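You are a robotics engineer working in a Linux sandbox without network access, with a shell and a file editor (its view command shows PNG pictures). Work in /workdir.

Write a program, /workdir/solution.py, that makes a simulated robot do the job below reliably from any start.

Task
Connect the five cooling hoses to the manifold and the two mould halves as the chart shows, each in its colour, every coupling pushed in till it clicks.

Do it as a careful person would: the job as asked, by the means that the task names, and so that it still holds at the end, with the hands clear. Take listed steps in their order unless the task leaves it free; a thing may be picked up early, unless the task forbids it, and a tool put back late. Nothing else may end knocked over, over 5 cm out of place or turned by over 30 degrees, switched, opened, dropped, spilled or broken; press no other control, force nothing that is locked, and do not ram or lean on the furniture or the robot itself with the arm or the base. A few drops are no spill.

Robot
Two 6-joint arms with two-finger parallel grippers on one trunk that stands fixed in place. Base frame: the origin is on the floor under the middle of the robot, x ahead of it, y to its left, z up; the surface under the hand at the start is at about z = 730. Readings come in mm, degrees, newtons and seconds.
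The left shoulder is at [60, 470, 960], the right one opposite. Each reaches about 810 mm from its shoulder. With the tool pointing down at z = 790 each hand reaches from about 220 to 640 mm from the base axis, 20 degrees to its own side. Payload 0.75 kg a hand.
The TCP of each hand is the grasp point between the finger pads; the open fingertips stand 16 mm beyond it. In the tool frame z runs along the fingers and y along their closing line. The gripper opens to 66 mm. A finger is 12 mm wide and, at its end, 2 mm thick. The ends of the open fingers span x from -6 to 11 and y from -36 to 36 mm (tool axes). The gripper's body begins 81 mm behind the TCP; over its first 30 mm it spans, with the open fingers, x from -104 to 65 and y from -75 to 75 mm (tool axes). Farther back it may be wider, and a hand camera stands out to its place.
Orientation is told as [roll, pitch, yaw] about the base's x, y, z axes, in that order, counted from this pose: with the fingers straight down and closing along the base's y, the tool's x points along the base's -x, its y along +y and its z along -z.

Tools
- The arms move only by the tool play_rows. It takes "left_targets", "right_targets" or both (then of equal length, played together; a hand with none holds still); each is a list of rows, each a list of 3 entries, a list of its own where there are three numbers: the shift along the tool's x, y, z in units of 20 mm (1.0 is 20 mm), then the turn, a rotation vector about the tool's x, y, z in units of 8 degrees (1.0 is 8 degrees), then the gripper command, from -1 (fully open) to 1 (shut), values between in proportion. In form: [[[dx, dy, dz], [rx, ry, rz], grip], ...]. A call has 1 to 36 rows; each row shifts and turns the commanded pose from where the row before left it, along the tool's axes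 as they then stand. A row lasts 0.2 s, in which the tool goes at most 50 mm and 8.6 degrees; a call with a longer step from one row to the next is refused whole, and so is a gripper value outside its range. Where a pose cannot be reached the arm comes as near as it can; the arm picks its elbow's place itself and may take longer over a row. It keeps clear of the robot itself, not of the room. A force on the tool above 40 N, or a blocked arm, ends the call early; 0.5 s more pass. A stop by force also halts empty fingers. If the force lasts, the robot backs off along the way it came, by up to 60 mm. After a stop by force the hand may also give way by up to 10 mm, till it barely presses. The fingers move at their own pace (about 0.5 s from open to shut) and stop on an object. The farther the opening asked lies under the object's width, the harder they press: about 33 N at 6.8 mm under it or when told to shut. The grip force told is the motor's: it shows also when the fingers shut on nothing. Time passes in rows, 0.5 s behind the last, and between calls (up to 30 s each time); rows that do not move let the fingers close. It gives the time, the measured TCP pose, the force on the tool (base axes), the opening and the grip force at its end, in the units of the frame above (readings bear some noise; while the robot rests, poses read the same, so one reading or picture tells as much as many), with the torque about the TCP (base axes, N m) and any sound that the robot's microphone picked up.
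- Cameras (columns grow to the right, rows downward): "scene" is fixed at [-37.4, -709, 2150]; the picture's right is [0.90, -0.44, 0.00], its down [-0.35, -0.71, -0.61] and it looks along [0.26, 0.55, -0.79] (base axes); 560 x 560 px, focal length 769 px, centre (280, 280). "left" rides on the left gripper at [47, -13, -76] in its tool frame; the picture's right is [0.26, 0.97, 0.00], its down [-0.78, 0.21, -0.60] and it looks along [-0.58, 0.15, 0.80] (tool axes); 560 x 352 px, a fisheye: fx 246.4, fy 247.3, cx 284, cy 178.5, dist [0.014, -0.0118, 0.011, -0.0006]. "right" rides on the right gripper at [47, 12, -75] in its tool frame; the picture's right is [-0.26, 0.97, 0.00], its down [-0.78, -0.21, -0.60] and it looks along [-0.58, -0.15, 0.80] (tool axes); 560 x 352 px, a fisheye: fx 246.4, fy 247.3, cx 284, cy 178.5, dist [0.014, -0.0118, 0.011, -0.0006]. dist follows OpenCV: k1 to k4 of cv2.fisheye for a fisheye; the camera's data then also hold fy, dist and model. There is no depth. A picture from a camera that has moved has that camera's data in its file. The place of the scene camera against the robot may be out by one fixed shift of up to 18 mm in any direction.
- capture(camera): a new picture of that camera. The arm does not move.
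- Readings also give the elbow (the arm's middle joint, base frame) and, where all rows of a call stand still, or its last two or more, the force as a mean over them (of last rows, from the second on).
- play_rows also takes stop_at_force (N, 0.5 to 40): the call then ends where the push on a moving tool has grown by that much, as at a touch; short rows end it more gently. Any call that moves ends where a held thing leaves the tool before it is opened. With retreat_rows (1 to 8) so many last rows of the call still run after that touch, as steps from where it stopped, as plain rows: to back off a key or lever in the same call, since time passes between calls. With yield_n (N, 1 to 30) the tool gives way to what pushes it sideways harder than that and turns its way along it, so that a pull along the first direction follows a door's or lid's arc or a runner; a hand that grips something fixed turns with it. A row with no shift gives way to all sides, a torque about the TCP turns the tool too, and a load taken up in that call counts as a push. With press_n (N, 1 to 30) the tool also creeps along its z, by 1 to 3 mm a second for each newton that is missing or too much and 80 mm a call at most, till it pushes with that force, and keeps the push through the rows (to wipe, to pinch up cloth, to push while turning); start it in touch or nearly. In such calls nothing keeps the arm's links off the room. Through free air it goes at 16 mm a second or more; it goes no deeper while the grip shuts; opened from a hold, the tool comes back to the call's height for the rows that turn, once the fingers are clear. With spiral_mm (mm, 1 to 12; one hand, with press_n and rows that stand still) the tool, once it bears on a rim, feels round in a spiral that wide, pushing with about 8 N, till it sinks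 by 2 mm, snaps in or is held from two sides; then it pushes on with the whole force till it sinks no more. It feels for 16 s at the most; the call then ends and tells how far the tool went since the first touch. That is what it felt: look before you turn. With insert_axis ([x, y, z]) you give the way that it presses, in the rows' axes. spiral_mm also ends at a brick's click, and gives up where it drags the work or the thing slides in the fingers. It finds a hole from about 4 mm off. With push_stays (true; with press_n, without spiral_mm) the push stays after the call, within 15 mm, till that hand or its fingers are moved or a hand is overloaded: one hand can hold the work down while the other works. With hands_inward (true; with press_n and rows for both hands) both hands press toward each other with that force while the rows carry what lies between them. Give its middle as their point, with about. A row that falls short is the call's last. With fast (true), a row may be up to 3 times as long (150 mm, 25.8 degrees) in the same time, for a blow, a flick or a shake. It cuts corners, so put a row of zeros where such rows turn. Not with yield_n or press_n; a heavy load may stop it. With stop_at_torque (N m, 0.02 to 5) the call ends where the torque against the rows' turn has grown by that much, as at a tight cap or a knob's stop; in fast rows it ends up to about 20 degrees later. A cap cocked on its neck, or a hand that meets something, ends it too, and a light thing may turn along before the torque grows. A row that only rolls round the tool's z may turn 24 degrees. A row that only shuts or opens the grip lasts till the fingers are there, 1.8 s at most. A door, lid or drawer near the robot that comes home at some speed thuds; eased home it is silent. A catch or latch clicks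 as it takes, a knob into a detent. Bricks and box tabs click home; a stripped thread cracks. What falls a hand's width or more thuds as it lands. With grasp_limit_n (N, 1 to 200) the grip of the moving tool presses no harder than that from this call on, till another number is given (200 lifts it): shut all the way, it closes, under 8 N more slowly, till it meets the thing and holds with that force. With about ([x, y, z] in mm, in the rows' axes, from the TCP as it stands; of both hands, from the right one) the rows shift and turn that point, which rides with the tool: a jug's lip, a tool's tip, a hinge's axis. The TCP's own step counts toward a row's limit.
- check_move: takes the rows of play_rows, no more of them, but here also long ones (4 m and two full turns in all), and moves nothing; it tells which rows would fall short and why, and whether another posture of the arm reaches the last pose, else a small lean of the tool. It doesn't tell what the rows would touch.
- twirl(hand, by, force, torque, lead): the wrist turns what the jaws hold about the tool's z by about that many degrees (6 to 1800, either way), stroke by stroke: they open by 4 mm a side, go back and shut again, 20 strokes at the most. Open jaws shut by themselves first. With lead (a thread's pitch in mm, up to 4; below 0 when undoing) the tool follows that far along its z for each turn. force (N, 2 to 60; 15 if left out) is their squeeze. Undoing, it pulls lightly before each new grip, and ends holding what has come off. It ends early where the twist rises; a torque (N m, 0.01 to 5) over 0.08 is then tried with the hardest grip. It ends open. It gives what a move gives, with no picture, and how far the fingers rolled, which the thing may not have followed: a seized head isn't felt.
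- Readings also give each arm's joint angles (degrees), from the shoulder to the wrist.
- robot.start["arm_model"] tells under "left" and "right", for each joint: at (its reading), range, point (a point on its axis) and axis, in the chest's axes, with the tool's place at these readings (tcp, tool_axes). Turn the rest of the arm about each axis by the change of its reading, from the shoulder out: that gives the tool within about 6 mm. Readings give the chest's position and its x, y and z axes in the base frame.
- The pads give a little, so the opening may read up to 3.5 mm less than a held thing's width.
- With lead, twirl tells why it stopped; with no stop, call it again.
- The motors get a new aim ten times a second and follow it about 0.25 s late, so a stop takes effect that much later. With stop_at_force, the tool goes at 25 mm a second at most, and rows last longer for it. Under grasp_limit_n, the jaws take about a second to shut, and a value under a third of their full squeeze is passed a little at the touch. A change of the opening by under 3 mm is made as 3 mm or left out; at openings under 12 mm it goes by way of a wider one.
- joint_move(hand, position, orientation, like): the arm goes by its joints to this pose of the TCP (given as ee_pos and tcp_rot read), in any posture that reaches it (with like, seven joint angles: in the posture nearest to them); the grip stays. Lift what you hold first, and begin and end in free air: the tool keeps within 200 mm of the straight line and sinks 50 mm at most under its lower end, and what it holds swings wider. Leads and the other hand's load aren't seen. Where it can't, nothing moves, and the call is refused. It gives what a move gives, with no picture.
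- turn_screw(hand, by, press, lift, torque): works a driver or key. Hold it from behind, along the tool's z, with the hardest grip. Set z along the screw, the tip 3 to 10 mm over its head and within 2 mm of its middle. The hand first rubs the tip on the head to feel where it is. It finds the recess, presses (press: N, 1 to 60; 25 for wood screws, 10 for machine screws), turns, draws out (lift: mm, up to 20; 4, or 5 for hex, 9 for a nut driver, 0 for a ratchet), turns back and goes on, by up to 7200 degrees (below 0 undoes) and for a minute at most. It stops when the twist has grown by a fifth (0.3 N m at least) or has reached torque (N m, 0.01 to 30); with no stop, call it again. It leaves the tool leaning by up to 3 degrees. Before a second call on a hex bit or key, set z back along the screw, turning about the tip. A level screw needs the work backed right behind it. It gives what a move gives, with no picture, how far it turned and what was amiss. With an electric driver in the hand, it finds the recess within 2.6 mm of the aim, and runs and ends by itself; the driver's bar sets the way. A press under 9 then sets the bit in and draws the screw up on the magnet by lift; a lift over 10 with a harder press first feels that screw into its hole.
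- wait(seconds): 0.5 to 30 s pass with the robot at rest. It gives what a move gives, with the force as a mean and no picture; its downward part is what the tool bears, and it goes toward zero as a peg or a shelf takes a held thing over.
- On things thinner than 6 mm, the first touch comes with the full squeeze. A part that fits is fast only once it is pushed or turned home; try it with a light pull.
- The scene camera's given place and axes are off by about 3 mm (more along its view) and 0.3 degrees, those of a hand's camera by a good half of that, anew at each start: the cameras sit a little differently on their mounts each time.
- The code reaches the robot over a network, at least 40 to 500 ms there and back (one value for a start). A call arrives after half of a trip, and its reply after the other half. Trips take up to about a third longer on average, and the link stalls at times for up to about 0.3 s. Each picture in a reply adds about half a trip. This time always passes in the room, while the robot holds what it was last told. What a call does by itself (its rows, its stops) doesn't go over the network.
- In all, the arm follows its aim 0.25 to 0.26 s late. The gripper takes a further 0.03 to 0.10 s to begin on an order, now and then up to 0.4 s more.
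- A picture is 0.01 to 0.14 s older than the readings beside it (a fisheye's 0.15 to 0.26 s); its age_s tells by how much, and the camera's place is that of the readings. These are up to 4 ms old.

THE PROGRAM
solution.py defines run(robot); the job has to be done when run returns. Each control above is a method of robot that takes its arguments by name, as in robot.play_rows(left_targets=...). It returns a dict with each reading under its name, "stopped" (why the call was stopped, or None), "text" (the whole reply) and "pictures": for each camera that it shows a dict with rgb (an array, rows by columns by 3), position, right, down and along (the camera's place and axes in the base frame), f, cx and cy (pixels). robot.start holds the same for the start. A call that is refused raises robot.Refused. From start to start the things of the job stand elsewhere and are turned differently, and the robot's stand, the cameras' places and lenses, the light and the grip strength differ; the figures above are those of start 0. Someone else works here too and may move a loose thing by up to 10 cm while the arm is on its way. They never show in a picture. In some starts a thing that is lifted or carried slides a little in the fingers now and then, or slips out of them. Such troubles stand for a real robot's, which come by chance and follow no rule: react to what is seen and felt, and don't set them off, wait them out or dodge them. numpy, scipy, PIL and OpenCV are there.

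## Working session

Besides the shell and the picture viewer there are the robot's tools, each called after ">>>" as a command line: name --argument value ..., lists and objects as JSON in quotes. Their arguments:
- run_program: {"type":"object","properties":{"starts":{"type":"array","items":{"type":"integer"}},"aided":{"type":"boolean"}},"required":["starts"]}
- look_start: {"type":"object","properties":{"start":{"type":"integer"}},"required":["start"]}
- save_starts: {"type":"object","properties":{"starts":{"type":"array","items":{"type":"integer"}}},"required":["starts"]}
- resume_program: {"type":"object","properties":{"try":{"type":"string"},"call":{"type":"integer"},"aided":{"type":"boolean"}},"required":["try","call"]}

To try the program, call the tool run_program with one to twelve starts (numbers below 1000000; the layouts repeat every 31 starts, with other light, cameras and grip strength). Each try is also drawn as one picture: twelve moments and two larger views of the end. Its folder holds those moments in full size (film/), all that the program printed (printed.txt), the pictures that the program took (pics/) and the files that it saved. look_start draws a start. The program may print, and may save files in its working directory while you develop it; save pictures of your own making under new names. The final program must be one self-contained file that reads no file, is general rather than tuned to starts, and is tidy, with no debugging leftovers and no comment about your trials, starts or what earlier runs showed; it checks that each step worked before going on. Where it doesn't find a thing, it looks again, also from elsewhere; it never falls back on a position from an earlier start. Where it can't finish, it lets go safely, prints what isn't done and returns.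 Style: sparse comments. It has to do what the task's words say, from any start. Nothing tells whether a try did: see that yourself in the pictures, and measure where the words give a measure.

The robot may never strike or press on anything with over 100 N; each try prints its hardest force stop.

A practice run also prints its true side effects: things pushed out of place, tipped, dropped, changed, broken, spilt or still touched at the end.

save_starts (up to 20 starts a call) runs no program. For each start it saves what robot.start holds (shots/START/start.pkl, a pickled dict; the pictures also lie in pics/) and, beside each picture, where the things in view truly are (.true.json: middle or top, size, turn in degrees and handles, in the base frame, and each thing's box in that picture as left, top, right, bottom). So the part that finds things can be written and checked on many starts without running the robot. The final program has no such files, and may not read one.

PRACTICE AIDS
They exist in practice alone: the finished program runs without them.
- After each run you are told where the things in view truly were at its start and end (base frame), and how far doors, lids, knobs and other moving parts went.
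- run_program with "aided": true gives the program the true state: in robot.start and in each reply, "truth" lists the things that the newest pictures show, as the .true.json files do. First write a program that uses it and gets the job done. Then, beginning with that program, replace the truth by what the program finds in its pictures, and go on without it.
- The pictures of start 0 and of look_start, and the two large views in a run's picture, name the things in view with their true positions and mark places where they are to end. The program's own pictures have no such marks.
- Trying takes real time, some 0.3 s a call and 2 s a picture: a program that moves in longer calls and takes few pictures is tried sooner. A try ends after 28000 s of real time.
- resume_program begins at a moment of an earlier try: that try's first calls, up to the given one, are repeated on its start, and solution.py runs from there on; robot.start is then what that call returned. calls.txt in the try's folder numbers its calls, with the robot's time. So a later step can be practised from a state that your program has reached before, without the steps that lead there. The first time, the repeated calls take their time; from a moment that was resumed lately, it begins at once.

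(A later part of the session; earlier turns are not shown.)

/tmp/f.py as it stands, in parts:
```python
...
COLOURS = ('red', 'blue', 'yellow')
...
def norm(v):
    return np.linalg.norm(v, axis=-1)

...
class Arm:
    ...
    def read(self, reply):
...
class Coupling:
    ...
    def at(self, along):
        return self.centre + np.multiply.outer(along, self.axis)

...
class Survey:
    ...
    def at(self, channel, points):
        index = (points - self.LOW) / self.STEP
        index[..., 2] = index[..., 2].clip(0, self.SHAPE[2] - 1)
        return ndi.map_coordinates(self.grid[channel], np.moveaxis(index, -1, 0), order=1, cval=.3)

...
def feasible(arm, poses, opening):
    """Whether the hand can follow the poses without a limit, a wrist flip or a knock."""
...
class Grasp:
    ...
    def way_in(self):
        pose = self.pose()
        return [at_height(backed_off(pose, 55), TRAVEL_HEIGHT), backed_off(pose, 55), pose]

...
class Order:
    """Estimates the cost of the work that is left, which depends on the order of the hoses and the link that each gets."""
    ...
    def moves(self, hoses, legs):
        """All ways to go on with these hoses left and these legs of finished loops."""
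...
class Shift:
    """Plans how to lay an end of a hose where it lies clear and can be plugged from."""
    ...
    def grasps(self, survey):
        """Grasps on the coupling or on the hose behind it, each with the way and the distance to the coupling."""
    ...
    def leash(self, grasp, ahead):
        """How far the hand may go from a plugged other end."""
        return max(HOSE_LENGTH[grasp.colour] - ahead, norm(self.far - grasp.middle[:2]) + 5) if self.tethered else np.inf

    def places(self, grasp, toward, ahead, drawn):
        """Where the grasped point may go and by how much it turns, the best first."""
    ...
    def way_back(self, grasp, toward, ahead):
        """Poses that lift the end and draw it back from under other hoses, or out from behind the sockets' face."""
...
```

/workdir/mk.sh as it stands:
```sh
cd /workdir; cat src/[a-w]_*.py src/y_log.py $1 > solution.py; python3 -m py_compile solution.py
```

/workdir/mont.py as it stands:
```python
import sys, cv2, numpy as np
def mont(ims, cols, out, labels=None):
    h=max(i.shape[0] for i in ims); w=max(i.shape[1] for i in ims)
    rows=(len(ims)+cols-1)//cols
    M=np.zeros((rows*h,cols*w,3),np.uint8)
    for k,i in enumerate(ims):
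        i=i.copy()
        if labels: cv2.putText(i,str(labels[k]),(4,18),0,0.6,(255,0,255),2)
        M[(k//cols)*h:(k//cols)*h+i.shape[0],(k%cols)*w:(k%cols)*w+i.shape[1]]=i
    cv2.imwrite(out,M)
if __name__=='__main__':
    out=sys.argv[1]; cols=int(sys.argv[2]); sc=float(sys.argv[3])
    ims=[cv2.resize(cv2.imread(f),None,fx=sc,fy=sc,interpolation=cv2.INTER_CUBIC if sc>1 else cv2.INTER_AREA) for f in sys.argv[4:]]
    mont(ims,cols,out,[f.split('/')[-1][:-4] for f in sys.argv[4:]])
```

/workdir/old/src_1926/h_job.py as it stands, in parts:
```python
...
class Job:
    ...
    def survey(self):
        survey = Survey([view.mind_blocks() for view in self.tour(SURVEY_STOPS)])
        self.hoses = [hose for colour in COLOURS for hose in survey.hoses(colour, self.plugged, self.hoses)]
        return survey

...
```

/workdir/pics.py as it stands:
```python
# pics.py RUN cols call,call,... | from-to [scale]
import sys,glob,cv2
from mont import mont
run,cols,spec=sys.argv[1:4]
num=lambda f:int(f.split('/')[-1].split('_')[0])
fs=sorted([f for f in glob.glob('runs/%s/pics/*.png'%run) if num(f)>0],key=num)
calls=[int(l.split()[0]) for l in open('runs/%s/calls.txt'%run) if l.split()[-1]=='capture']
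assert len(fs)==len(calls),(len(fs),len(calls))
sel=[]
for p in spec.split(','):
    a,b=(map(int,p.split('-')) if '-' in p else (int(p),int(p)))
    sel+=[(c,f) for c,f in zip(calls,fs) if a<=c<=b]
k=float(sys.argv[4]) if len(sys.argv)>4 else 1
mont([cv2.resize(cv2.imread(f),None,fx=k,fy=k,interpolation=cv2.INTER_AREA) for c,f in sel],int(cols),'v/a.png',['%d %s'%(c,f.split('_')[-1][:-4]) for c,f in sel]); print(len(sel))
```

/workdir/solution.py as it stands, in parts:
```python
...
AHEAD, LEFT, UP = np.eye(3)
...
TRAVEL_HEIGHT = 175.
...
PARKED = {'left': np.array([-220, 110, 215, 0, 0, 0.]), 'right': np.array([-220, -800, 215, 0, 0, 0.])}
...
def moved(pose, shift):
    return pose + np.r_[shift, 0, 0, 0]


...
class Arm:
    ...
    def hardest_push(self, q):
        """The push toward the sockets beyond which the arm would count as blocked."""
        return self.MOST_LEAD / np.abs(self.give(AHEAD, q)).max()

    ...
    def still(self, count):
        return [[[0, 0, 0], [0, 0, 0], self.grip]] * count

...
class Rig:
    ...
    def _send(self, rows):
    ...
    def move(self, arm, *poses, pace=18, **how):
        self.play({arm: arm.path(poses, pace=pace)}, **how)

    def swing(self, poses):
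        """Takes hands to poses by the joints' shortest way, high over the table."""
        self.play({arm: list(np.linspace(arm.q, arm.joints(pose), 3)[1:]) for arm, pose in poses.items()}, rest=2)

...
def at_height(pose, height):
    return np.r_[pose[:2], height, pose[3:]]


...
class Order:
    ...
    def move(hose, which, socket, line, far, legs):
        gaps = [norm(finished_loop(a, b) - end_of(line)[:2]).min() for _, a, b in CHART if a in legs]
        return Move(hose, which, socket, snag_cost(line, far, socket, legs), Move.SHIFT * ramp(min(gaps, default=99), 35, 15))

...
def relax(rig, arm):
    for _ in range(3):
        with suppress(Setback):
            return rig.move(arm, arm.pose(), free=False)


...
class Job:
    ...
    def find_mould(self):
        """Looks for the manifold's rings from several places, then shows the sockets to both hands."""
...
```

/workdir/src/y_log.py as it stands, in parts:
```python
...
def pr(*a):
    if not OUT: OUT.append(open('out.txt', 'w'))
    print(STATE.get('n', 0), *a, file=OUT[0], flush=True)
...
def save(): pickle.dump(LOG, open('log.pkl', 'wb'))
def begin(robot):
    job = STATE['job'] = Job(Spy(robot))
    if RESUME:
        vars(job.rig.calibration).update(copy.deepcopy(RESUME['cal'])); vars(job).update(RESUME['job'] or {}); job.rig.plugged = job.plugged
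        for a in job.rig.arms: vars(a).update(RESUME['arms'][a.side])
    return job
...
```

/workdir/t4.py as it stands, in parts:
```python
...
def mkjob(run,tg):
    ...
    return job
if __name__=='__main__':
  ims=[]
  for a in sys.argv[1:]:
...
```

View /workdir/v/b.png

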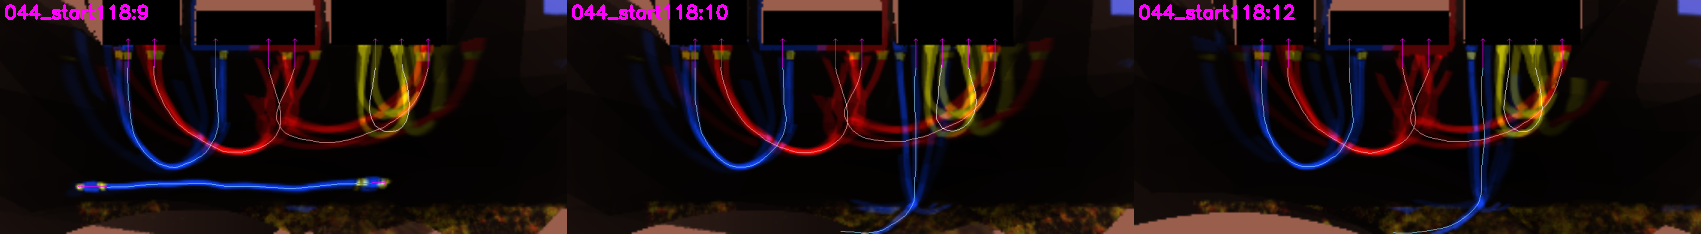

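View /workdir/v/a.png

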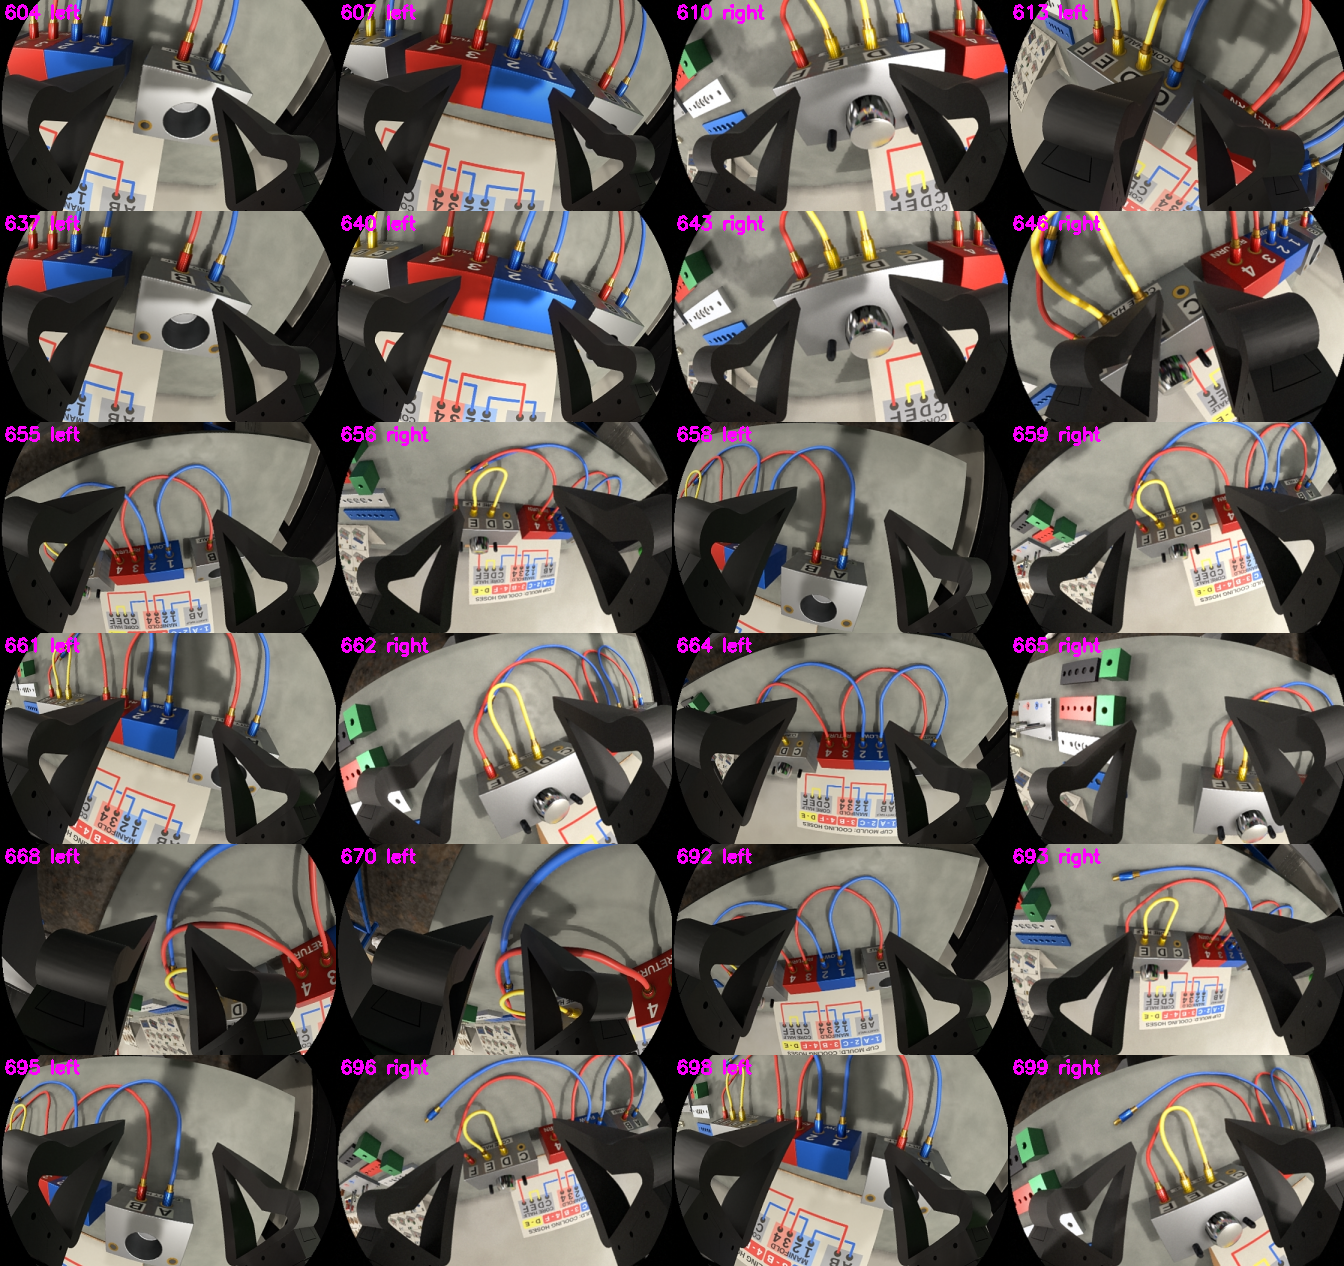

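```bash
cd /workdir && awk 'NR>=609 && NR<=656 {printf "%s %s %.1f | ", $1, $4, $2-t} {t=$2}' runs/044_start119/calls.txt; echo; for r in runs/044_*; do echo $r; awk '{d=$2-t; t=$2; c=($4=="capture")?"C":(d>2.05&&d<2.6)?"p":"."; printf "%s", c} END{print ""}' $r/calls.txt | tail -c 130; done; python3 pics.py 044_start119 2 610,613,643,646 1
```

```text
609 play_rows 1.9 | 610 capture 0.4 | 611 play_rows 5.0 | 612 play_rows 2.4 | 613 capture 0.4 | 614 play_rows 2.1 | 615 play_rows 1.2 | 616 play_rows 1.9 | 617 play_rows 1.3 | 618 play_rows 1.4 | 619 play_rows 1.3 | 620 play_rows 1.3 | 621 play_rows 2.6 | 622 play_rows 2.5 | 623 play_rows 2.5 | 624 play_rows 2.6 | 625 play_rows 2.8 | 626 play_rows 2.5 | 627 play_rows 2.6 | 628 play_rows 3.2 | 629 play_rows 2.7 | 630 play_rows 2.6 | 631 play_rows 2.7 | 632 play_rows 1.8 | 633 play_rows 1.4 | 634 play_rows 3.8 | 635 play_rows 4.5 | 636 play_rows 2.0 | 637 capture 0.4 | 638 play_rows 2.6 | 639 play_rows 1.7 | 640 capture 0.4 | 641 play_rows 5.0 | 642 play_rows 1.9 | 643 capture 0.5 | 644 play_rows 3.4 | 645 play_rows 2.3 | 646 capture 0.4 | 647 play_rows 2.1 | 648 play_rows 1.2 | 649 play_rows 2.0 | 650 play_rows 1.3 | 651 play_rows 1.3 | 652 play_rows 1.4 | 653 play_rows 3.4 | 654 play_rows 2.9 | 655 capture 0.4 | 656 capture 0.7 | 
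runs/044_start112
C.CC..C.C...............CpC....pppp.p...Cp.C..C.pC....ppppppppppp.p..pC....ppppppppppp.....Cp.C..C..C....ppp.p.ppp.p.....Cp.C..C.
runs/044_start113
C.CC.CC.pC.C..............C.C....ppppp.....Cp.C..C..C.......ppppppppppp....pC....ppppppppppp.....C.......ppppppppppp.....Cp.C..C.
runs/044_start114
p......CC.CC.CC.CC.pC.C..........p.p......CC.CC.CC.CC.pC.C...............CpC....pppp.....Cp.C..C.pC......ppppppppppp.....Cp.C..C.
runs/044_start115
.p.p.CpC....pppp....CC.CC.CC.CC.pC.C...............C.C....pppp.....Cp.C..C..C....ppppppppppp....pC.......ppppppppppp.....Cp.C..C.
runs/044_start116
.CpC.............CpC....pppp.....Cp.C..CppC.......ppppppppppp.....Cp.C..C..C.....ppppppppppp....pC.......ppppppp.ppp.....Cp.C..C.
runs/044_start117
..ppp....CC.CC.CC.CC.pC.C.........p..p......CC.CC.CC.CC.pC.C.C.............C.C....pppp.....Cp.C..CppC....ppppppppppp.....Cp.C..C.
runs/044_start118
.CC.CC.CC.CC.CC..C..C..C.CC.CC.CC.CC.CC.CC.CC.CC.CCpCC.CC.CC.CC.CC.CC.CC..Cp.C..C.CC.CC.CC.CC.CC.CC.CC.CC.CC.CC.CC.CC.CC.CC.CC.CC
runs/044_start119
.pppp.pp..p......C..C..C.pCp.......CC.CC.CC.CC.pC.C..........p..p....p..CC.CC.CC.CC..CpC...........p....CpC.....pp.p.....Cp.C..C.
runs/044_start120
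pC.C.............p...CC.CC.CC.CC..C.C.C............C.C....pppp.....Cp.C..C..C.......ppppppp.pp.....pC....ppppppppppp.....Cp.C..C.
runs/044_start121
.CC.pC.C.................C.C....pppp...pCC.CC.CC.CC.pC.C.............p.C.C....ppppp.....Cp.C..C..C.......ppppppppppp.....C..C..C.
runs/044_start136
...............C.C....pppp....CC.CC.CC.CC.pC.C............p.C.C....pppp....CC.CC.CC.CC.pC.C..............C.C....pppp.....C..C..C.
runs/044_start141
...........p.C.C....ppppp....CCpCC.CCpCC.pC.C..............C.C....pppppp.......pppp.....C..C..C..C.......ppppppppppp.....C..C..C.
4
```

View /workdir/v/a.png

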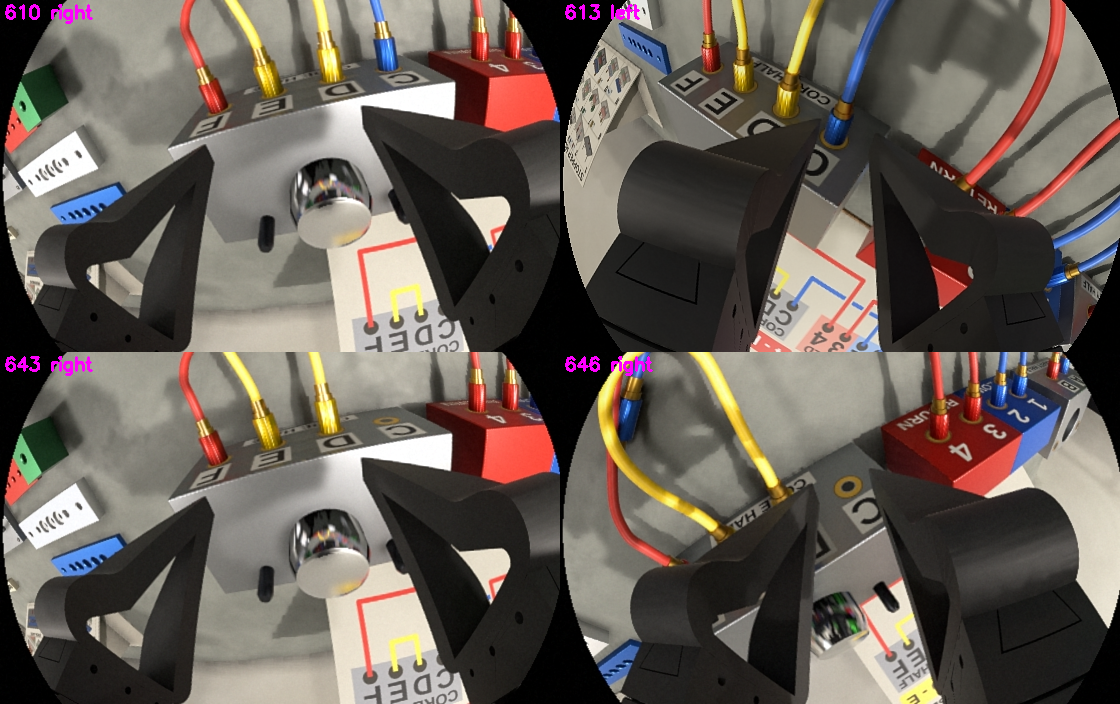

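```bash
cd /workdir && cp solution.py old/final_1220.py && cat > src/z_s5.py <<'P'
def note(name, arm, pose):
    o = STATE['reply']
    text = ' / '.join(l for l in o['text'].split('\n') if not l.startswith(('left_', 'right_', 'chest', 'truth')))[:400]
    pr(name, (arm.pose() - pose)[:3], arm.force, 'lead', np.degrees(arm.aim - arm.q), '|', text)
def run(robot):
    job = begin(robot); rig = job.rig
    try:
        job.find_mould(); arm = rig.arms[0]
        pose = np.array([-12, -352, 60, 0, 30, -16.]); arm.grip = 1.
        rig.swing({arm: at_height(moved(pose, -50 * AHEAD), TRAVEL_HEIGHT), rig.arms[1]: PARKED['right']})
        rig.move(arm, moved(pose, -40 * AHEAD)); rig.move(arm, moved(pose, -15 * AHEAD)); rig.move(arm, pose, free=False, force=5 * AHEAD)
        pose = arm.pose(); note('touch', arm, pose); pr(arm.hardest_push(arm.q))
        for force in (12, 18, 21, 23, 25, 26, 27, 28, 29, 31):
            with suppress(Setback):
                rig.move(arm, np.r_[arm.pose()[0] + 1, pose[1:]], free=False, force=force * AHEAD)
            note('push %d' % force, arm, pose)
            with suppress(Setback): rig._send({arm: arm.still(1)})
            note('  still', arm, pose)
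            time.sleep(1.5)
            with suppress(Setback): rig._send({arm: arm.still(1)})
            note('  slept', arm, pose)
            if arm.force[0] > -8 and force > 15:
                arm.aim = arm.q; pr('reset aim')
        relax(rig, arm); note('relaxed', arm, pose)
        rig.move(arm, at_height(moved(pose, -50 * AHEAD), TRAVEL_HEIGHT))
    except Exception: pr(traceback.format_exc())
    finally: save()
P
sh mk.sh src/z_s5.py
```

```text
(no output)
```

>>> run_program --starts '[119]' --aided true

```text
start 119: the program ran to its end; ended at 89 s after 50 calls; force stops 0; side effects: none; picture: runs/046_start119/film.png
truly, at the start (base frame, mm): blue hose middle [304.0, 166.0, 734.0]; blue hose coupling middle [310.0, 400.0, 738.0], turned 178.0 degrees; blue hose coupling middle [301.0, -68.0, 738.0], turned -1.0 degrees; blue hose middle [363.0, 8.0, 734.0]; blue hose coupling middle [321.0, 239.0, 738.0], turned -170.0 degrees; blue hose coupling middle [398.0, -223.0, 738.0], turned 6.0 degrees; red hose middle [365.0, 237.0, 737.0]; red hose coupling middle [391.0, 469.0, 738.0], turned 174.0 degrees; red hose coupling middle [318.0, 8.0, 738.0], turned -29.0 degrees; red hose middle [429.0, 126.0, 735.0]; red hose coupling middle [468.0, 357.0, 738.0], turned 171.0 degrees; red hose coupling middle [394.0, -105.0, 738.0], turned -8.0 degrees; yellow hose middle [456.0, 107.0, 735.0]; yellow hose coupling middle [470.0, 256.0, 738.0], turned -9.0 degrees; yellow hose coupling middle [442.0, -41.0, 738.0], turned -12.0 degrees; green riser block middle [320.0, -345.0, 755.0], turned -90.0 degrees
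truly, at the end (base frame, mm): blue hose middle [304.0, 166.0, 734.0]; blue hose coupling middle [310.0, 400.0, 738.0], turned 178.0 degrees; blue hose coupling middle [301.0, -68.0, 738.0], turned -1.0 degrees; blue hose middle [363.0, 8.0, 734.0]; blue hose coupling middle [321.0, 239.0, 738.0], turned -170.0 degrees; blue hose coupling middle [398.0, -223.0, 738.0], turned 6.0 degrees; red hose middle [365.0, 237.0, 737.0]; red hose coupling middle [391.0, 469.0, 738.0], turned 174.0 degrees; red hose coupling middle [318.0, 8.0, 738.0], turned -29.0 degrees; red hose middle [429.0, 126.0, 735.0]; red hose coupling middle [468.0, 357.0, 738.0], turned 171.0 degrees; red hose coupling middle [394.0, -105.0, 738.0], turned -8.0 degrees; yellow hose middle [456.0, 107.0, 735.0]; yellow hose coupling middle [470.0, 256.0, 738.0], turned -9.0 degrees; yellow hose coupling middle [442.0, -41.0, 738.0], turned -12.0 degrees; green riser block middle [320.0, -345.0, 755.0], turned -90.0 degrees
```

```bash
cd /workdir; cut -c1-420 runs/045_start119/out.txt; cp old/final_1220.py solution.py
```

```text
cut: runs/045_start119/out.txt: No such file or directory
```

```bash
cd /workdir && cut -c1-420 runs/046_start119/out.txt
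```

```text
18 touch [0. 0. 0.] [-10.5   8.1   4.3] lead [-0.4  0.1 -0.2 -0.6 -0.7  0.5] | clock: 31.5 / left joints allow a turn about the tool's z of: [250.0, -100.0]
18 26.36680602328682
19 push 12 [ 0.1 -0.4 -0.2] [-23.2  12.4   6.1] lead [-3.3 -0.4 -0.5 -1.3 -1.4  0. ] | clock: 32.8 / left joints allow a turn about the tool's z of: [250.0, -100.0]
20   still [ 0.1 -0.5 -0.2] [-22.8  12.1   4.3] lead [-3.3 -0.4 -0.5 -1.3 -1.4  0. ] | clock: 34.0 / left joints allow a turn about the tool's z of: [250.0, -100.0]
21   slept [ 0.1 -0.5 -0.2] [-22.4  12.2   5.7] lead [-3.3 -0.5 -0.4 -1.2 -1.6  0. ] | clock: 36.6 / left joints allow a turn about the tool's z of: [250.0, -100.0]
22 push 18 [ 0.2 -0.7 -0.5] [-16.8  -2.    3.5] lead [-4.8 -1.7 -0.3 -2.  -1.5  0.5] | clock: 38.0 / left joints allow a turn about the tool's z of: [250.0, -100.0]
23   still [ 0.1 -0.7 -0.4] [-16.1  -1.    1.4] lead [-4.8 -1.6 -0.3 -2.  -1.5  0.5] | clock: 39.1 / left joints allow a turn about the tool's z of: [250.0, -100.0]
24   slept [ 0.1 -0.6 -0.4] [-16.2  -0.8   0.6] lead [-4.8 -1.6 -0.4 -1.8 -1.5  0.3] | clock: 41.8 / left joints allow a turn about the tool's z of: [250.0, -100.0]
25 push 21 [ 0.1 -0.7 -0.5] [-17.3  -1.1   0. ] lead [-5.6 -1.7 -0.5 -2.3 -1.6  0.6] | clock: 43.2 / left joints allow a turn about the tool's z of: [250.0, -100.0]
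26   still [ 0.1 -0.7 -0.4] [-18.4   1.   -1.3] lead [-5.6 -1.7 -0.5 -2.3 -1.6  0.6] | clock: 44.3 / left joints allow a turn about the tool's z of: [250.0, -100.0]
27   slept [ 0.1 -0.7 -0.4] [-17.8   0.2  -1.2] lead [-5.6 -1.7 -0.6 -2.3 -1.4  0.6] | clock: 47.0 / left joints allow a turn about the tool's z of: [250.0, -100.0]
28 push 23 [ 0.1 -0.8 -0.5] [-18.   -2.2  -0.8] lead [-6.1 -1.7 -0.7 -2.5 -1.4  0.6] | clock: 48.3 / left joints allow a turn about the tool's z of: [250.0, -100.0]
29   still [ 0.1 -0.7 -0.5] [-18.2  -3.1   0. ] lead [-6.1 -1.7 -0.7 -2.5 -1.4  0.7] | clock: 49.5 / left joints allow a turn about the tool's z of: [250.0, -100.0]
30   slept [ 0.1 -0.7 -0.5] [-18.1  -0.9  -0.5] lead [-6.1 -1.7 -0.8 -2.4 -1.3  0.6] | clock: 52.1 / left joints allow a turn about the tool's z of: [250.0, -100.0]
31 push 25 [ 0.1 -0.8 -0.5] [-24.1   3.6  -2.7] lead [-6.6 -1.8 -0.9 -2.6 -1.4  0.6] | clock: 53.5 / left joints allow a turn about the tool's z of: [250.0, -100.0]
32   still [ 0.1 -0.8 -0.5] [-22.9   3.   -2.1] lead [-6.6 -1.8 -0.8 -2.6 -1.4  0.5] | clock: 54.6 / left joints allow a turn about the tool's z of: [250.0, -100.0]
33   slept [ 0.1 -0.8 -0.5] [-23.8   3.4  -1.6] lead [-6.6 -1.8 -0.8 -2.6 -1.4  0.5] | clock: 57.2 / left joints allow a turn about the tool's z of: [250.0, -100.0]
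34 push 26 [ 0.1 -0.8 -0.5] [-24.2   1.8  -3. ] lead [-6.9 -1.8 -0.9 -2.8 -1.4  0.6] | clock: 58.6 / left joints allow a turn about the tool's z of: [250.0, -100.0]
35   still [ 0.1 -0.8 -0.5] [-25.    1.3  -4.4] lead [-6.9 -1.8 -0.9 -2.8 -1.4  0.6] | clock: 59.8 / left joints allow a turn about the tool's z of: [250.0, -100.0]
36   slept [ 0.1 -0.8 -0.5] [-24.1   1.9  -3.5] lead [-6.9 -1.8 -0.9 -2.8 -1.4  0.6] | clock: 62.4 / left joints allow a turn about the tool's z of: [250.0, -100.0]
37 push 27 [ 0.1 -0.8 -0.6] [-19.2  -3.8  -3.1] lead [-7.1 -1.9 -0.9 -2.9 -1.5  0.8] | clock: 63.7 / left joints allow a turn about the tool's z of: [250.0, -100.0]
38   still [ 0.1 -0.8 -0.6] [-20.1  -3.6  -3.5] lead [-7.1 -1.8 -1.  -2.8 -1.4  0.7] | clock: 64.9 / left joints allow a turn about the tool's z of: [250.0, -100.0]
39   slept [ 0.1 -0.9 -0.6] [-19.9  -2.7  -3.5] lead [-7.1 -1.8 -1.1 -2.6 -1.3  0.7] | clock: 67.7 / left joints allow a turn about the tool's z of: [250.0, -100.0]
40    ** stopped in row 2 (left hand): the arm was blocked (hand on something outside); the commanded pose is now the measured one None
40 push 28 [-0.2 -0.   0. ] [-2.5  3.7  1.1] lead [0. 0. 0. 0. 0. 0.] | clock: 69.2 / left joints allow a turn about the tool's z of: [250.0, -100.0] / stops so far: 1 / stopped in row 2 (left hand): the arm was blocked (hand on something outside); the commanded pose is now the measured one
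41   still [-0.2 -0.1  0. ] [-2.3  3.2  0.5] lead [-0. -0.  0. -0. -0.  0.] | clock: 70.3 / left joints allow a turn about the tool's z of: [250.0, -100.0] / stops so far: 1
42   slept [-0.1 -0.1  0.1] [-3.   2.4  1.9] lead [-0.  -0.   0.1  0.  -0.1 -0.1] | clock: 73.0 / left joints allow a turn about the tool's z of: [250.0, -100.0] / stops so far: 1
42 reset aim
43    ** stopped in row 5 (left hand): the arm was blocked (hand on something outside); the commanded pose is now the measured one None
43 push 29 [-0.2 -0.6 -0.1] [-2.4  4.7  1.5] lead [0. 0. 0. 0. 0. 0.] | clock: 75.4 / left joints allow a turn about the tool's z of: [250.0, -100.0] / stops so far: 2 / stopped in row 5 (left hand): the arm was blocked (hand on something outside); the commanded pose is now the measured one
44   still [-0.2 -0.7 -0. ] [-2.7  4.1  0.6] lead [-0. -0.  0. -0. -0.  0.] | clock: 76.5 / left joints allow a turn about the tool's z of: [250.0, -100.0] / stops so far: 2
45   slept [-0.1 -0.8 -0. ] [-2.9  3.2  2.1] lead [-0.  -0.   0.1 -0.  -0.   0. ] | clock: 79.2 / left joints allow a turn about the tool's z of: [250.0, -100.0] / stops so far: 2
45 reset aim
46    ** stopped in row 5 (left hand): the arm was blocked (hand on something outside); the commanded pose is now the measured one None
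46 push 31 [-0.2 -0.9 -0. ] [-3.   3.6  0. ] lead [0. 0. 0. 0. 0. 0.] | clock: 81.4 / left joints allow a turn about the tool's z of: [250.0, -100.0] / stops so far: 3 / stopped in row 5 (left hand): the arm was blocked (hand on something outside); the commanded pose is now the measured one
47   still [-0.1 -1.   0.1] [-3.2  4.4  1.4] lead [ 0.  -0.   0.1 -0.  -0.   0. ] | clock: 82.5 / left joints allow a turn about the tool's z of: [250.0, -100.0] / stops so far: 3
48   slept [-0.1 -1.   0.1] [-2.7  4.1  0.8] lead [ 0.  -0.   0.1 -0.  -0.   0. ] | clock: 85.1 / left joints allow a turn about the tool's z of: [250.0, -100.0] / stops so far: 3
48 reset aim
49 relaxed [-0.2 -2.9  1.4] [-2.2  3.4 -1.5] lead [-0.1 -1.   0.  -0.5 -0.4 -0. ] | clock: 86.5 / left joints allow a turn about the tool's z of: [250.0, -100.0] / stops so far: 3
```

```bash
cd /workdir && python3 - <<'P'
s=open('src/z_s5.py').read()
a=s.index("        for force in (12, 18"); b=s.index("        relax(rig, arm); note")
s=s[:a]+'''        def shove(force, rest):
            with suppress(Setback):
                rig.move(arm, np.r_[arm.pose()[0] + 1, pose[1:]], free=False, force=force * AHEAD, rest=rest)
            note('push %.1f' % force, arm, pose)
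        for top, rest, then in ((28, 0, 'still'), (28, 0, 'capture'), (27.5, 1, 'still'), (28, 1, 'still'), (29, 0, 'back'), (30, 0, 'still'), (28.5, 1, 'back'), (27.5, 0, 'back')):
            pr('--', top, rest, then)
            shove(25, 1); shove(top, rest)
            if then == 'capture': rig.robot.capture(camera='left')
            if then == 'back': shove(top - 4, 1)
            else:
                with suppress(Setback): rig._send({arm: arm.still(1)})
                note('  still', arm, pose)
            if arm.force[0] + arm.force[1] > -8: arm.aim = arm.q; pr('reset aim')
'''+s[b:]
open('src/z_s6.py','w').write(s)
P
sh mk.sh src/z_s6.py
```

```text
(no output)
```

>>> run_program --starts '[119]' --aided true

```text
start 119: the program ran to its end; ended at 70 s after 45 calls; force stops 0; side effects: none; picture: runs/047_start119/film.png
truly, at the start (base frame, mm): blue hose middle [304.0, 166.0, 734.0]; blue hose coupling middle [310.0, 400.0, 738.0], turned 178.0 degrees; blue hose coupling middle [301.0, -68.0, 738.0], turned -1.0 degrees; blue hose middle [363.0, 8.0, 734.0]; blue hose coupling middle [321.0, 239.0, 738.0], turned -170.0 degrees; blue hose coupling middle [398.0, -223.0, 738.0], turned 6.0 degrees; red hose middle [365.0, 237.0, 737.0]; red hose coupling middle [391.0, 469.0, 738.0], turned 174.0 degrees; red hose coupling middle [318.0, 8.0, 738.0], turned -29.0 degrees; red hose middle [429.0, 126.0, 735.0]; red hose coupling middle [468.0, 357.0, 738.0], turned 171.0 degrees; red hose coupling middle [394.0, -105.0, 738.0], turned -8.0 degrees; yellow hose middle [456.0, 107.0, 735.0]; yellow hose coupling middle [470.0, 256.0, 738.0], turned -9.0 degrees; yellow hose coupling middle [442.0, -41.0, 738.0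], turned -12.0 degrees; green riser block middle [320.0, -345.0, 755.0], turned -90.0 degrees
truly, at the end (base frame, mm): blue hose middle [304.0, 166.0, 734.0]; blue hose coupling middle [310.0, 400.0, 738.0], turned 178.0 degrees; blue hose coupling middle [301.0, -68.0, 738.0], turned -1.0 degrees; blue hose middle [363.0, 8.0, 734.0]; blue hose coupling middle [321.0, 239.0, 738.0], turned -170.0 degrees; blue hose coupling middle [398.0, -223.0, 738.0], turned 6.0 degrees; red hose middle [365.0, 237.0, 737.0]; red hose coupling middle [391.0, 469.0, 738.0], turned 174.0 degrees; red hose coupling middle [318.0, 8.0, 738.0], turned -29.0 degrees; red hose middle [429.0, 126.0, 735.0]; red hose coupling middle [468.0, 357.0, 738.0], turned 171.0 degrees; red hose coupling middle [394.0, -105.0, 738.0], turned -8.0 degrees; yellow hose middle [456.0, 107.0, 735.0]; yellow hose coupling middle [470.0, 256.0, 738.0], turned -9.0 degrees; yellow hose coupling middle [442.0, -41.0, 738.0], turned -12.0 degrees; green riser block middle [320.0, -345.0, 755.0], turned -90.0 degrees
```

```bash
cd /workdir; cat $(ls -d runs/04*_start119 | tail -1)/out.txt | sed 's/left joints allow[^]]*\]//' | cut -c1-330; cp old/final_1220.py solution.py
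```

```text
18 touch [0. 0. 0.] [-10.9   8.7   4.5] lead [-0.3  0.1 -0.3 -0.7 -0.4  0.4] | clock: 31.1 / 
18 26.345750437016452
18 -- 28 0 still
19 push 25.0 [ 0.4 -0.8 -0.6] [-28.    6.7   3.7] lead [-6.5 -0.9 -1.1 -2.7 -1.5  0.1] | clock: 32.6 / 
20 push 28.0 [ 0.4 -1.  -0.7] [-25.4   0.7  -0.6] lead [-7.3 -2.  -0.7 -3.2 -1.6  0.5] | clock: 33.8 / 
21   still [ 0.4 -0.9 -0.6] [-23.9   0.   -0.9] lead [-7.4 -2.  -0.7 -3.  -1.7  0.3] | clock: 35.0 / 
21 -- 28 0 capture
22 push 25.0 [ 0.3 -0.8 -0.6] [-22.2  -0.4  -0.6] lead [-6.6 -1.9 -0.7 -2.5 -1.5  0.1] | clock: 36.3 / 
23 push 28.0 [ 0.3 -0.8 -0.6] [-22.7  -1.2  -1.6] lead [-7.3 -2.  -0.8 -3.  -1.6  0.4] | clock: 37.5 / 
25   still [ 0.1 -0.4  0.2] [-3.   3.6 -0.1] lead [-7.4 -1.8 -0.9 -2.7 -1.7  0.3] | clock: 39.8 / 
25 reset aim
25 -- 27.5 1 still
26 push 25.0 [ 0.4 -1.4 -0.5] [-17.2  -5.   -0.3] lead [-6.6 -1.8 -0.9 -2.  -0.9 -0.1] | clock: 41.3 / 
27 push 27.5 [ 0.3 -1.5 -0.5] [-22.4  -0.3  -3.5] lead [-7.3 -1.9 -1.6 -2.4 -0.9 -0.2] | clock: 42.8 / 
28   still [ 0.3 -1.5 -0.5] [-23.1  -0.8  -5.4] lead [-7.3 -1.9 -1.6 -2.4 -0.9 -0.2] | clock: 43.9 / 
28 -- 28 1 still
29 push 25.0 [ 0.3 -1.4 -0.5] [-19.6  -1.4  -4. ] lead [-6.6 -1.8 -1.5 -2.1 -0.9 -0.2] | clock: 45.3 / 
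30 push 28.0 [ 0.3 -1.5 -0.5] [-25.    0.   -4.9] lead [-7.3 -1.9 -1.7 -2.8 -0.8  0.2] | clock: 46.6 / 
31   still [ 0.3 -1.5 -0.5] [-24.3  -0.2  -6.1] lead [-7.3 -1.9 -1.7 -2.8 -0.8  0.2] | clock: 47.8 / 
31 -- 29 0 back
32 push 25.0 [ 0.3 -1.4 -0.5] [-22.    2.1  -5.1] lead [-6.6 -1.8 -1.5 -2.3 -0.8  0.1] | clock: 49.1 / 
33    ** stopped in row 1 (left hand): the arm was blocked (hand on something outside); the commanded pose is now the measured one None
33 push 29.0 [-0.1 -0.7  0.1] [-3.   4.8  0.6] lead [0. 0. 0. 0. 0. 0.] | clock: 50.7 /  / stops so far: 1 / stopped in row 1 (left hand): the arm was blocked (hand on something outside); the commanded pose is now the measured one
34 push 25.0 [ 0.2 -1.7 -0.5] [-23.4   1.7  -0.6] lead [-6.6 -0.8 -1.5 -2.3 -0.7  0.2] | clock: 52.4 /  / stops so far: 1
34 -- 30 0 still
35 push 25.0 [ 0.2 -1.6 -0.6] [-20.6  -0.8  -6.7] lead [-6.6 -1.8 -1.5 -2.4 -0.7  0.4] | clock: 53.7 /  / stops so far: 1
36    ** stopped in row 1 (left hand): the arm was blocked (hand on something outside); the commanded pose is now the measured one None
36 push 30.0 [-0.  -0.9  0.1] [-2.8  4.4  0.3] lead [0. 0. 0. 0. 0. 0.] | clock: 55.3 /  / stops so far: 2 / stopped in row 1 (left hand): the arm was blocked (hand on something outside); the commanded pose is now the measured one
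37   still [ 0.1 -1.   0.2] [-3.4  3.2  1.1] lead [ 0.   0.  -0.   0.   0.1 -0.1] | clock: 56.4 /  / stops so far: 2
37 reset aim
37 -- 28.5 1 back
38 push 25.0 [ 0.1 -2.2 -0.3] [-28.    9.2  -2. ] lead [-6.5 -0.8 -1.4 -2.8 -0.7  0.9] | clock: 58.0 /  / stops so far: 2
39    ** stopped in row 2 (left hand): the arm was blocked (hand on something outside); the commanded pose is now the measured one None
39 push 28.5 [-0.3 -1.6  0.1] [-3.   3.9  0.9] lead [0. 0. 0. 0. 0. 0.] | clock: 59.7 /  / stops so far: 3 / stopped in row 2 (left hand): the arm was blocked (hand on something outside); the commanded pose is now the measured one
40 push 24.5 [ 0.1 -2.4 -0.5] [-19.3   1.5  -9.5] lead [-6.4 -1.9 -1.1 -2.9 -0.9  0.9] | clock: 61.3 /  / stops so far: 3
40 -- 27.5 0 back
41 push 25.0 [ 0.2 -2.4 -0.5] [-18.9  -0.9  -7. ] lead [-6.6 -1.9 -0.6 -2.9 -0.9  0.8] | clock: 62.6 /  / stops so far: 3
42 push 27.5 [ 0.2 -2.6 -0.5] [-18.9  -5.5  -8.8] lead [-7.2 -2.  -0.8 -3.3 -0.8  0.6] | clock: 63.8 /  / stops so far: 3
43 push 23.5 [ 0.2 -2.4 -0.6] [-11.5 -10.2  -5.9] lead [-6.2 -1.8 -0.8 -2.3 -0.6  0.2] | clock: 65.1 /  / stops so far: 3
44 relaxed [-0.1 -1.6  0.2] [ 4.5 -5.1 -3.1] lead [ 0.1 -0.8  0.1 -0.1 -0.1  0.2] | clock: 66.7 /  / stops so far: 3
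```

```bash
cd /workdir && python3 - <<'P'
import glob,re
for f in sorted(glob.glob('runs/03[0-6]*/out.txt')):
    L=open(f).read().split('\n')
    for i,l in enumerate(L):
        if ' RESEAT ' in l:
            seg=[]
            for m in L[i+1:]:
                if ' RESEAT ' in m or ' seats ' in m or ' survey ' in m: break
                seg.append(m)
            ps=[m.split()[2] for m in seg if ' push ' in m]
            s=l.split()[2]; after=[re.search(s+r' \[ *(-?[\d.]+)',m) for m in L[i+1:] if ' seats ' in m]; after=[a.group(1) for a in after if a][:1]
            print(f.split('/')[1],' '.join(l.split()[2:-2]),ps,'SNAP' if any('snap' in m for m in seg) else '','blocked' if any('blocked' in m for m in seg) else '',after)
P
```

```text
030_start33 C [ -14.8 -364.5 45.9] ['12', '17', '21', '25', '28', '12', '17', '21', '25', '28', '12', '17', '21', '25', '28']  blocked ['-14.1']
031_start33 4 [ -12. -278. 46.] []   ['-12.3']
031_start52 3 [ -12. -234. 46.] []   []
031_start52 F [ -14.5 -499.2 46. ] ['12', '17', '21', '25', '28', '12', '17', '21', '25', '28', '12', '17', '21', '25', '28']   ['-13.3']
033_start35 2 [ -12. -190. 46.] []   ['-12.9']
033_start39 3 [ -12. -234. 46.] []   ['-13.']
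033_start43 D [ -12. -412. 46.] []   ['-12.3']
036_start63 C [ -13.8 -365.5 45.9] 0.7 ['12', '17', '21', '25', '28']   ['-13.3']
036_start63 F [ -14.1 -498.9 46.1] 0.9 ['12', '17', '21', '25', '28']   ['-13.4']
036_start64 1 [ -14. -146.7 45.9] 0.9 ['12', '17', '21', '25', '28']   ['-13.1']
036_start64 F [ -12.8 -498.7 46. ] 0.8 ['12', '17', '21', '25', '28']   ['-13.2']
036_start73 F [ -13. -500.1 46. ] 1.0 ['12', '17', '21', '25', '28']   ['-13.8']
036_start74 E [ -13.4 -458.2 46.1] 0.8 ['12', '17', '21', '25', '28']   ['-12.1']
036_start74 F [ -13.4 -501.2 46. ] 0.8 ['12', '17', '21', '25', '28']   ['-13.4']
036_start75 F [ -14.3 -499.7 46.1] 1.3 ['12', '17', '21', '25', '28']   ['-14.2']
036_start76 D [ -12. -412. 46.] inf []   ['-10.7']
036_start76 4 [ -13.9 -277.8 46. ] 1.1 ['12', '17', '21', '25', '28']   ['-14.']
036_start77 C [ -13.5 -367.6 45.9] 0.7 ['12', '17', '21', '25', '28']   ['-12.8']
036_start77 F [ -13.6 -500. 46.1] 0.8 ['12', '17', '21', '25', '28']   ['-13.3']
```

```bash
cd /workdir && cat > t29.py <<'P'
exec(open('t4.py').read().split("if __name__=='__main__':\n  ims")[0])
for a in sys.argv[1:]:
    job=mkjob(*a.split(':')); order=Order(job.hoses)
    for move in order.moves(order.unfinished,order.legs):
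        sh=Shift(job.rig.arms,job.hoses,order.legs,move,[]); print(move.socket,sh.line[::2].round().astype(int).tolist())
        print(job.survey.at(COLOURS.index(move.hose.colour),sh.line.copy()))
        G=sh.grasps(job.survey); print(len(G))
        for g,toward,ahead in G[:14]:
            way=sh.way_back(g,toward,ahead)
            print(g.arm.side,g.pose(),'%.1f'%g.cost,ahead,'leash %.0f'%sh.leash(g,ahead),[round(norm(p[:2]-sh.far)) for p in way],way[1],feasible(g.arm,g.way_in(),g.opening),feasible(g.arm,g.way_in()+way,16),len(sh.places(g,toward,ahead,way[1])))
P
python3 t29.py 044_start118:10; python3 pics.py 044_start118 4 467-477 .75
```

```text
  margins blue [36, 516]
   blue True C 0 m1.00 [-308.7 -242.8   95.1]
2 [[-309, -243, 95], [-310, -253, 78], [-310, -263, 61], [-311, -273, 43], [-312, -286, 28], [-310, -301, 16], [-304, -318, 7], [-294, -335, 4], [-282, -351, 4], [-266, -362, 4], [-250, -366, 8], [-233, -366, 17], [-214, -367, 24], [-195, -368, 29], [-175, -368, 32], [-155, -368, 35], [-135, -368, 38], [-115, -367, 39], [-95, -366, 39], [-76, -366, 42], [-56, -366, 45], [-36, -368, 46]]
[0.5 0.5 0.5 0.5 0.5 0.5 0.5 0.5 0.5 0.6 0.9 0.8 0.6 0.5 0.5 0.5 0.4 0.6 0.9 0.9 0.8 0.9 0.9 0.9 0.9 0.9 0.9 0.9 0.9 0.9 0.9 0.9 0.9 0.9 1.  0.9 0.9 1.  0.9 0.9 1.  0.9 0.5]
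28
left [-213.9 -367.2   22.   177.5    2.     0. ] 1.1 264.0 leash 183 [176, 101] [-137.1 -370.6  183.7  177.5   55.     0. ] True False 225
right [-213.9 -367.2   22.   177.5    2.     0. ] 1.1 264.0 leash 183 [176, 101] [-137.1 -370.6  183.7  177.5   55.     0. ] True False 225
left [-213.7 -367.2   23.3   -2.5   18.     0. ] 1.1 264.0 leash 183 [195, 120] [-155.8 -369.7  167.8   -2.5  -35.     0. ] True False 223
right [-213.7 -367.2   23.3   -2.5   18.     0. ] 1.1 264.0 leash 183 [195, 120] [-155.8 -369.7  167.8   -2.5  -35.     0. ] True False 223
left [-194.5 -368.    28.4  178.8  -12.     0. ] 1.1 284.0 leash 164 [170, 95] [-131.  -369.4  164.3  178.8   35.     0. ] True False 191
right [-194.5 -368.    28.4  178.8  -12.     0. ] 1.1 284.0 leash 164 [170, 95] [-131.  -369.4  164.3  178.8   35.     0. ] True False 191
left [-194.5 -368.    28.4   -1.2   12.     0. ] 1.1 284.0 leash 164 [170, 95] [-131.  -369.4  164.3   -1.2  -35.     0. ] True False 191
right [-194.5 -368.    28.4   -1.2   12.     0. ] 1.1 284.0 leash 164 [170, 95] [-131.  -369.4  164.3   -1.2  -35.     0. ] True False 191
left [-194.8 -368.    29.6   -1.2   32.     0. ] 1.1 284.0 leash 164 [188, 113] [-149.  -369.   147.2   -1.2  -15.     0. ] True False 190
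right [-194.8 -368.    29.6   -1.2   32.     0. ] 1.1 284.0 leash 164 [188, 113] [-149.  -369.   147.2   -1.2  -15.     0. ] True False 190
left [-213.9 -367.3   23.2  177.5    2.    13. ] 2.5 264.0 leash 183 [176, 101] [-136.5 -358.4  183.8  177.5   55.     0. ] True False 234
right [-213.9 -367.    23.2  177.5    2.   -13. ] 2.5 264.0 leash 183 [177, 103] [-137.6 -382.8  182.6  177.5   55.     0. ] True False 218
right [-214.1 -367.3   24.5   -2.5   18.    13. ] 2.5 264.0 leash 183 [196, 121] [-156.7 -381.6  166.2   -2.5  -35.     0. ] True False 217
left [-214.1 -367.    24.5   -2.5   18.   -13. ] 2.5 264.0 leash 183 [195, 120] [-155.6 -357.8  167.6   -2.5  -35.     0. ] True False 233
8
```

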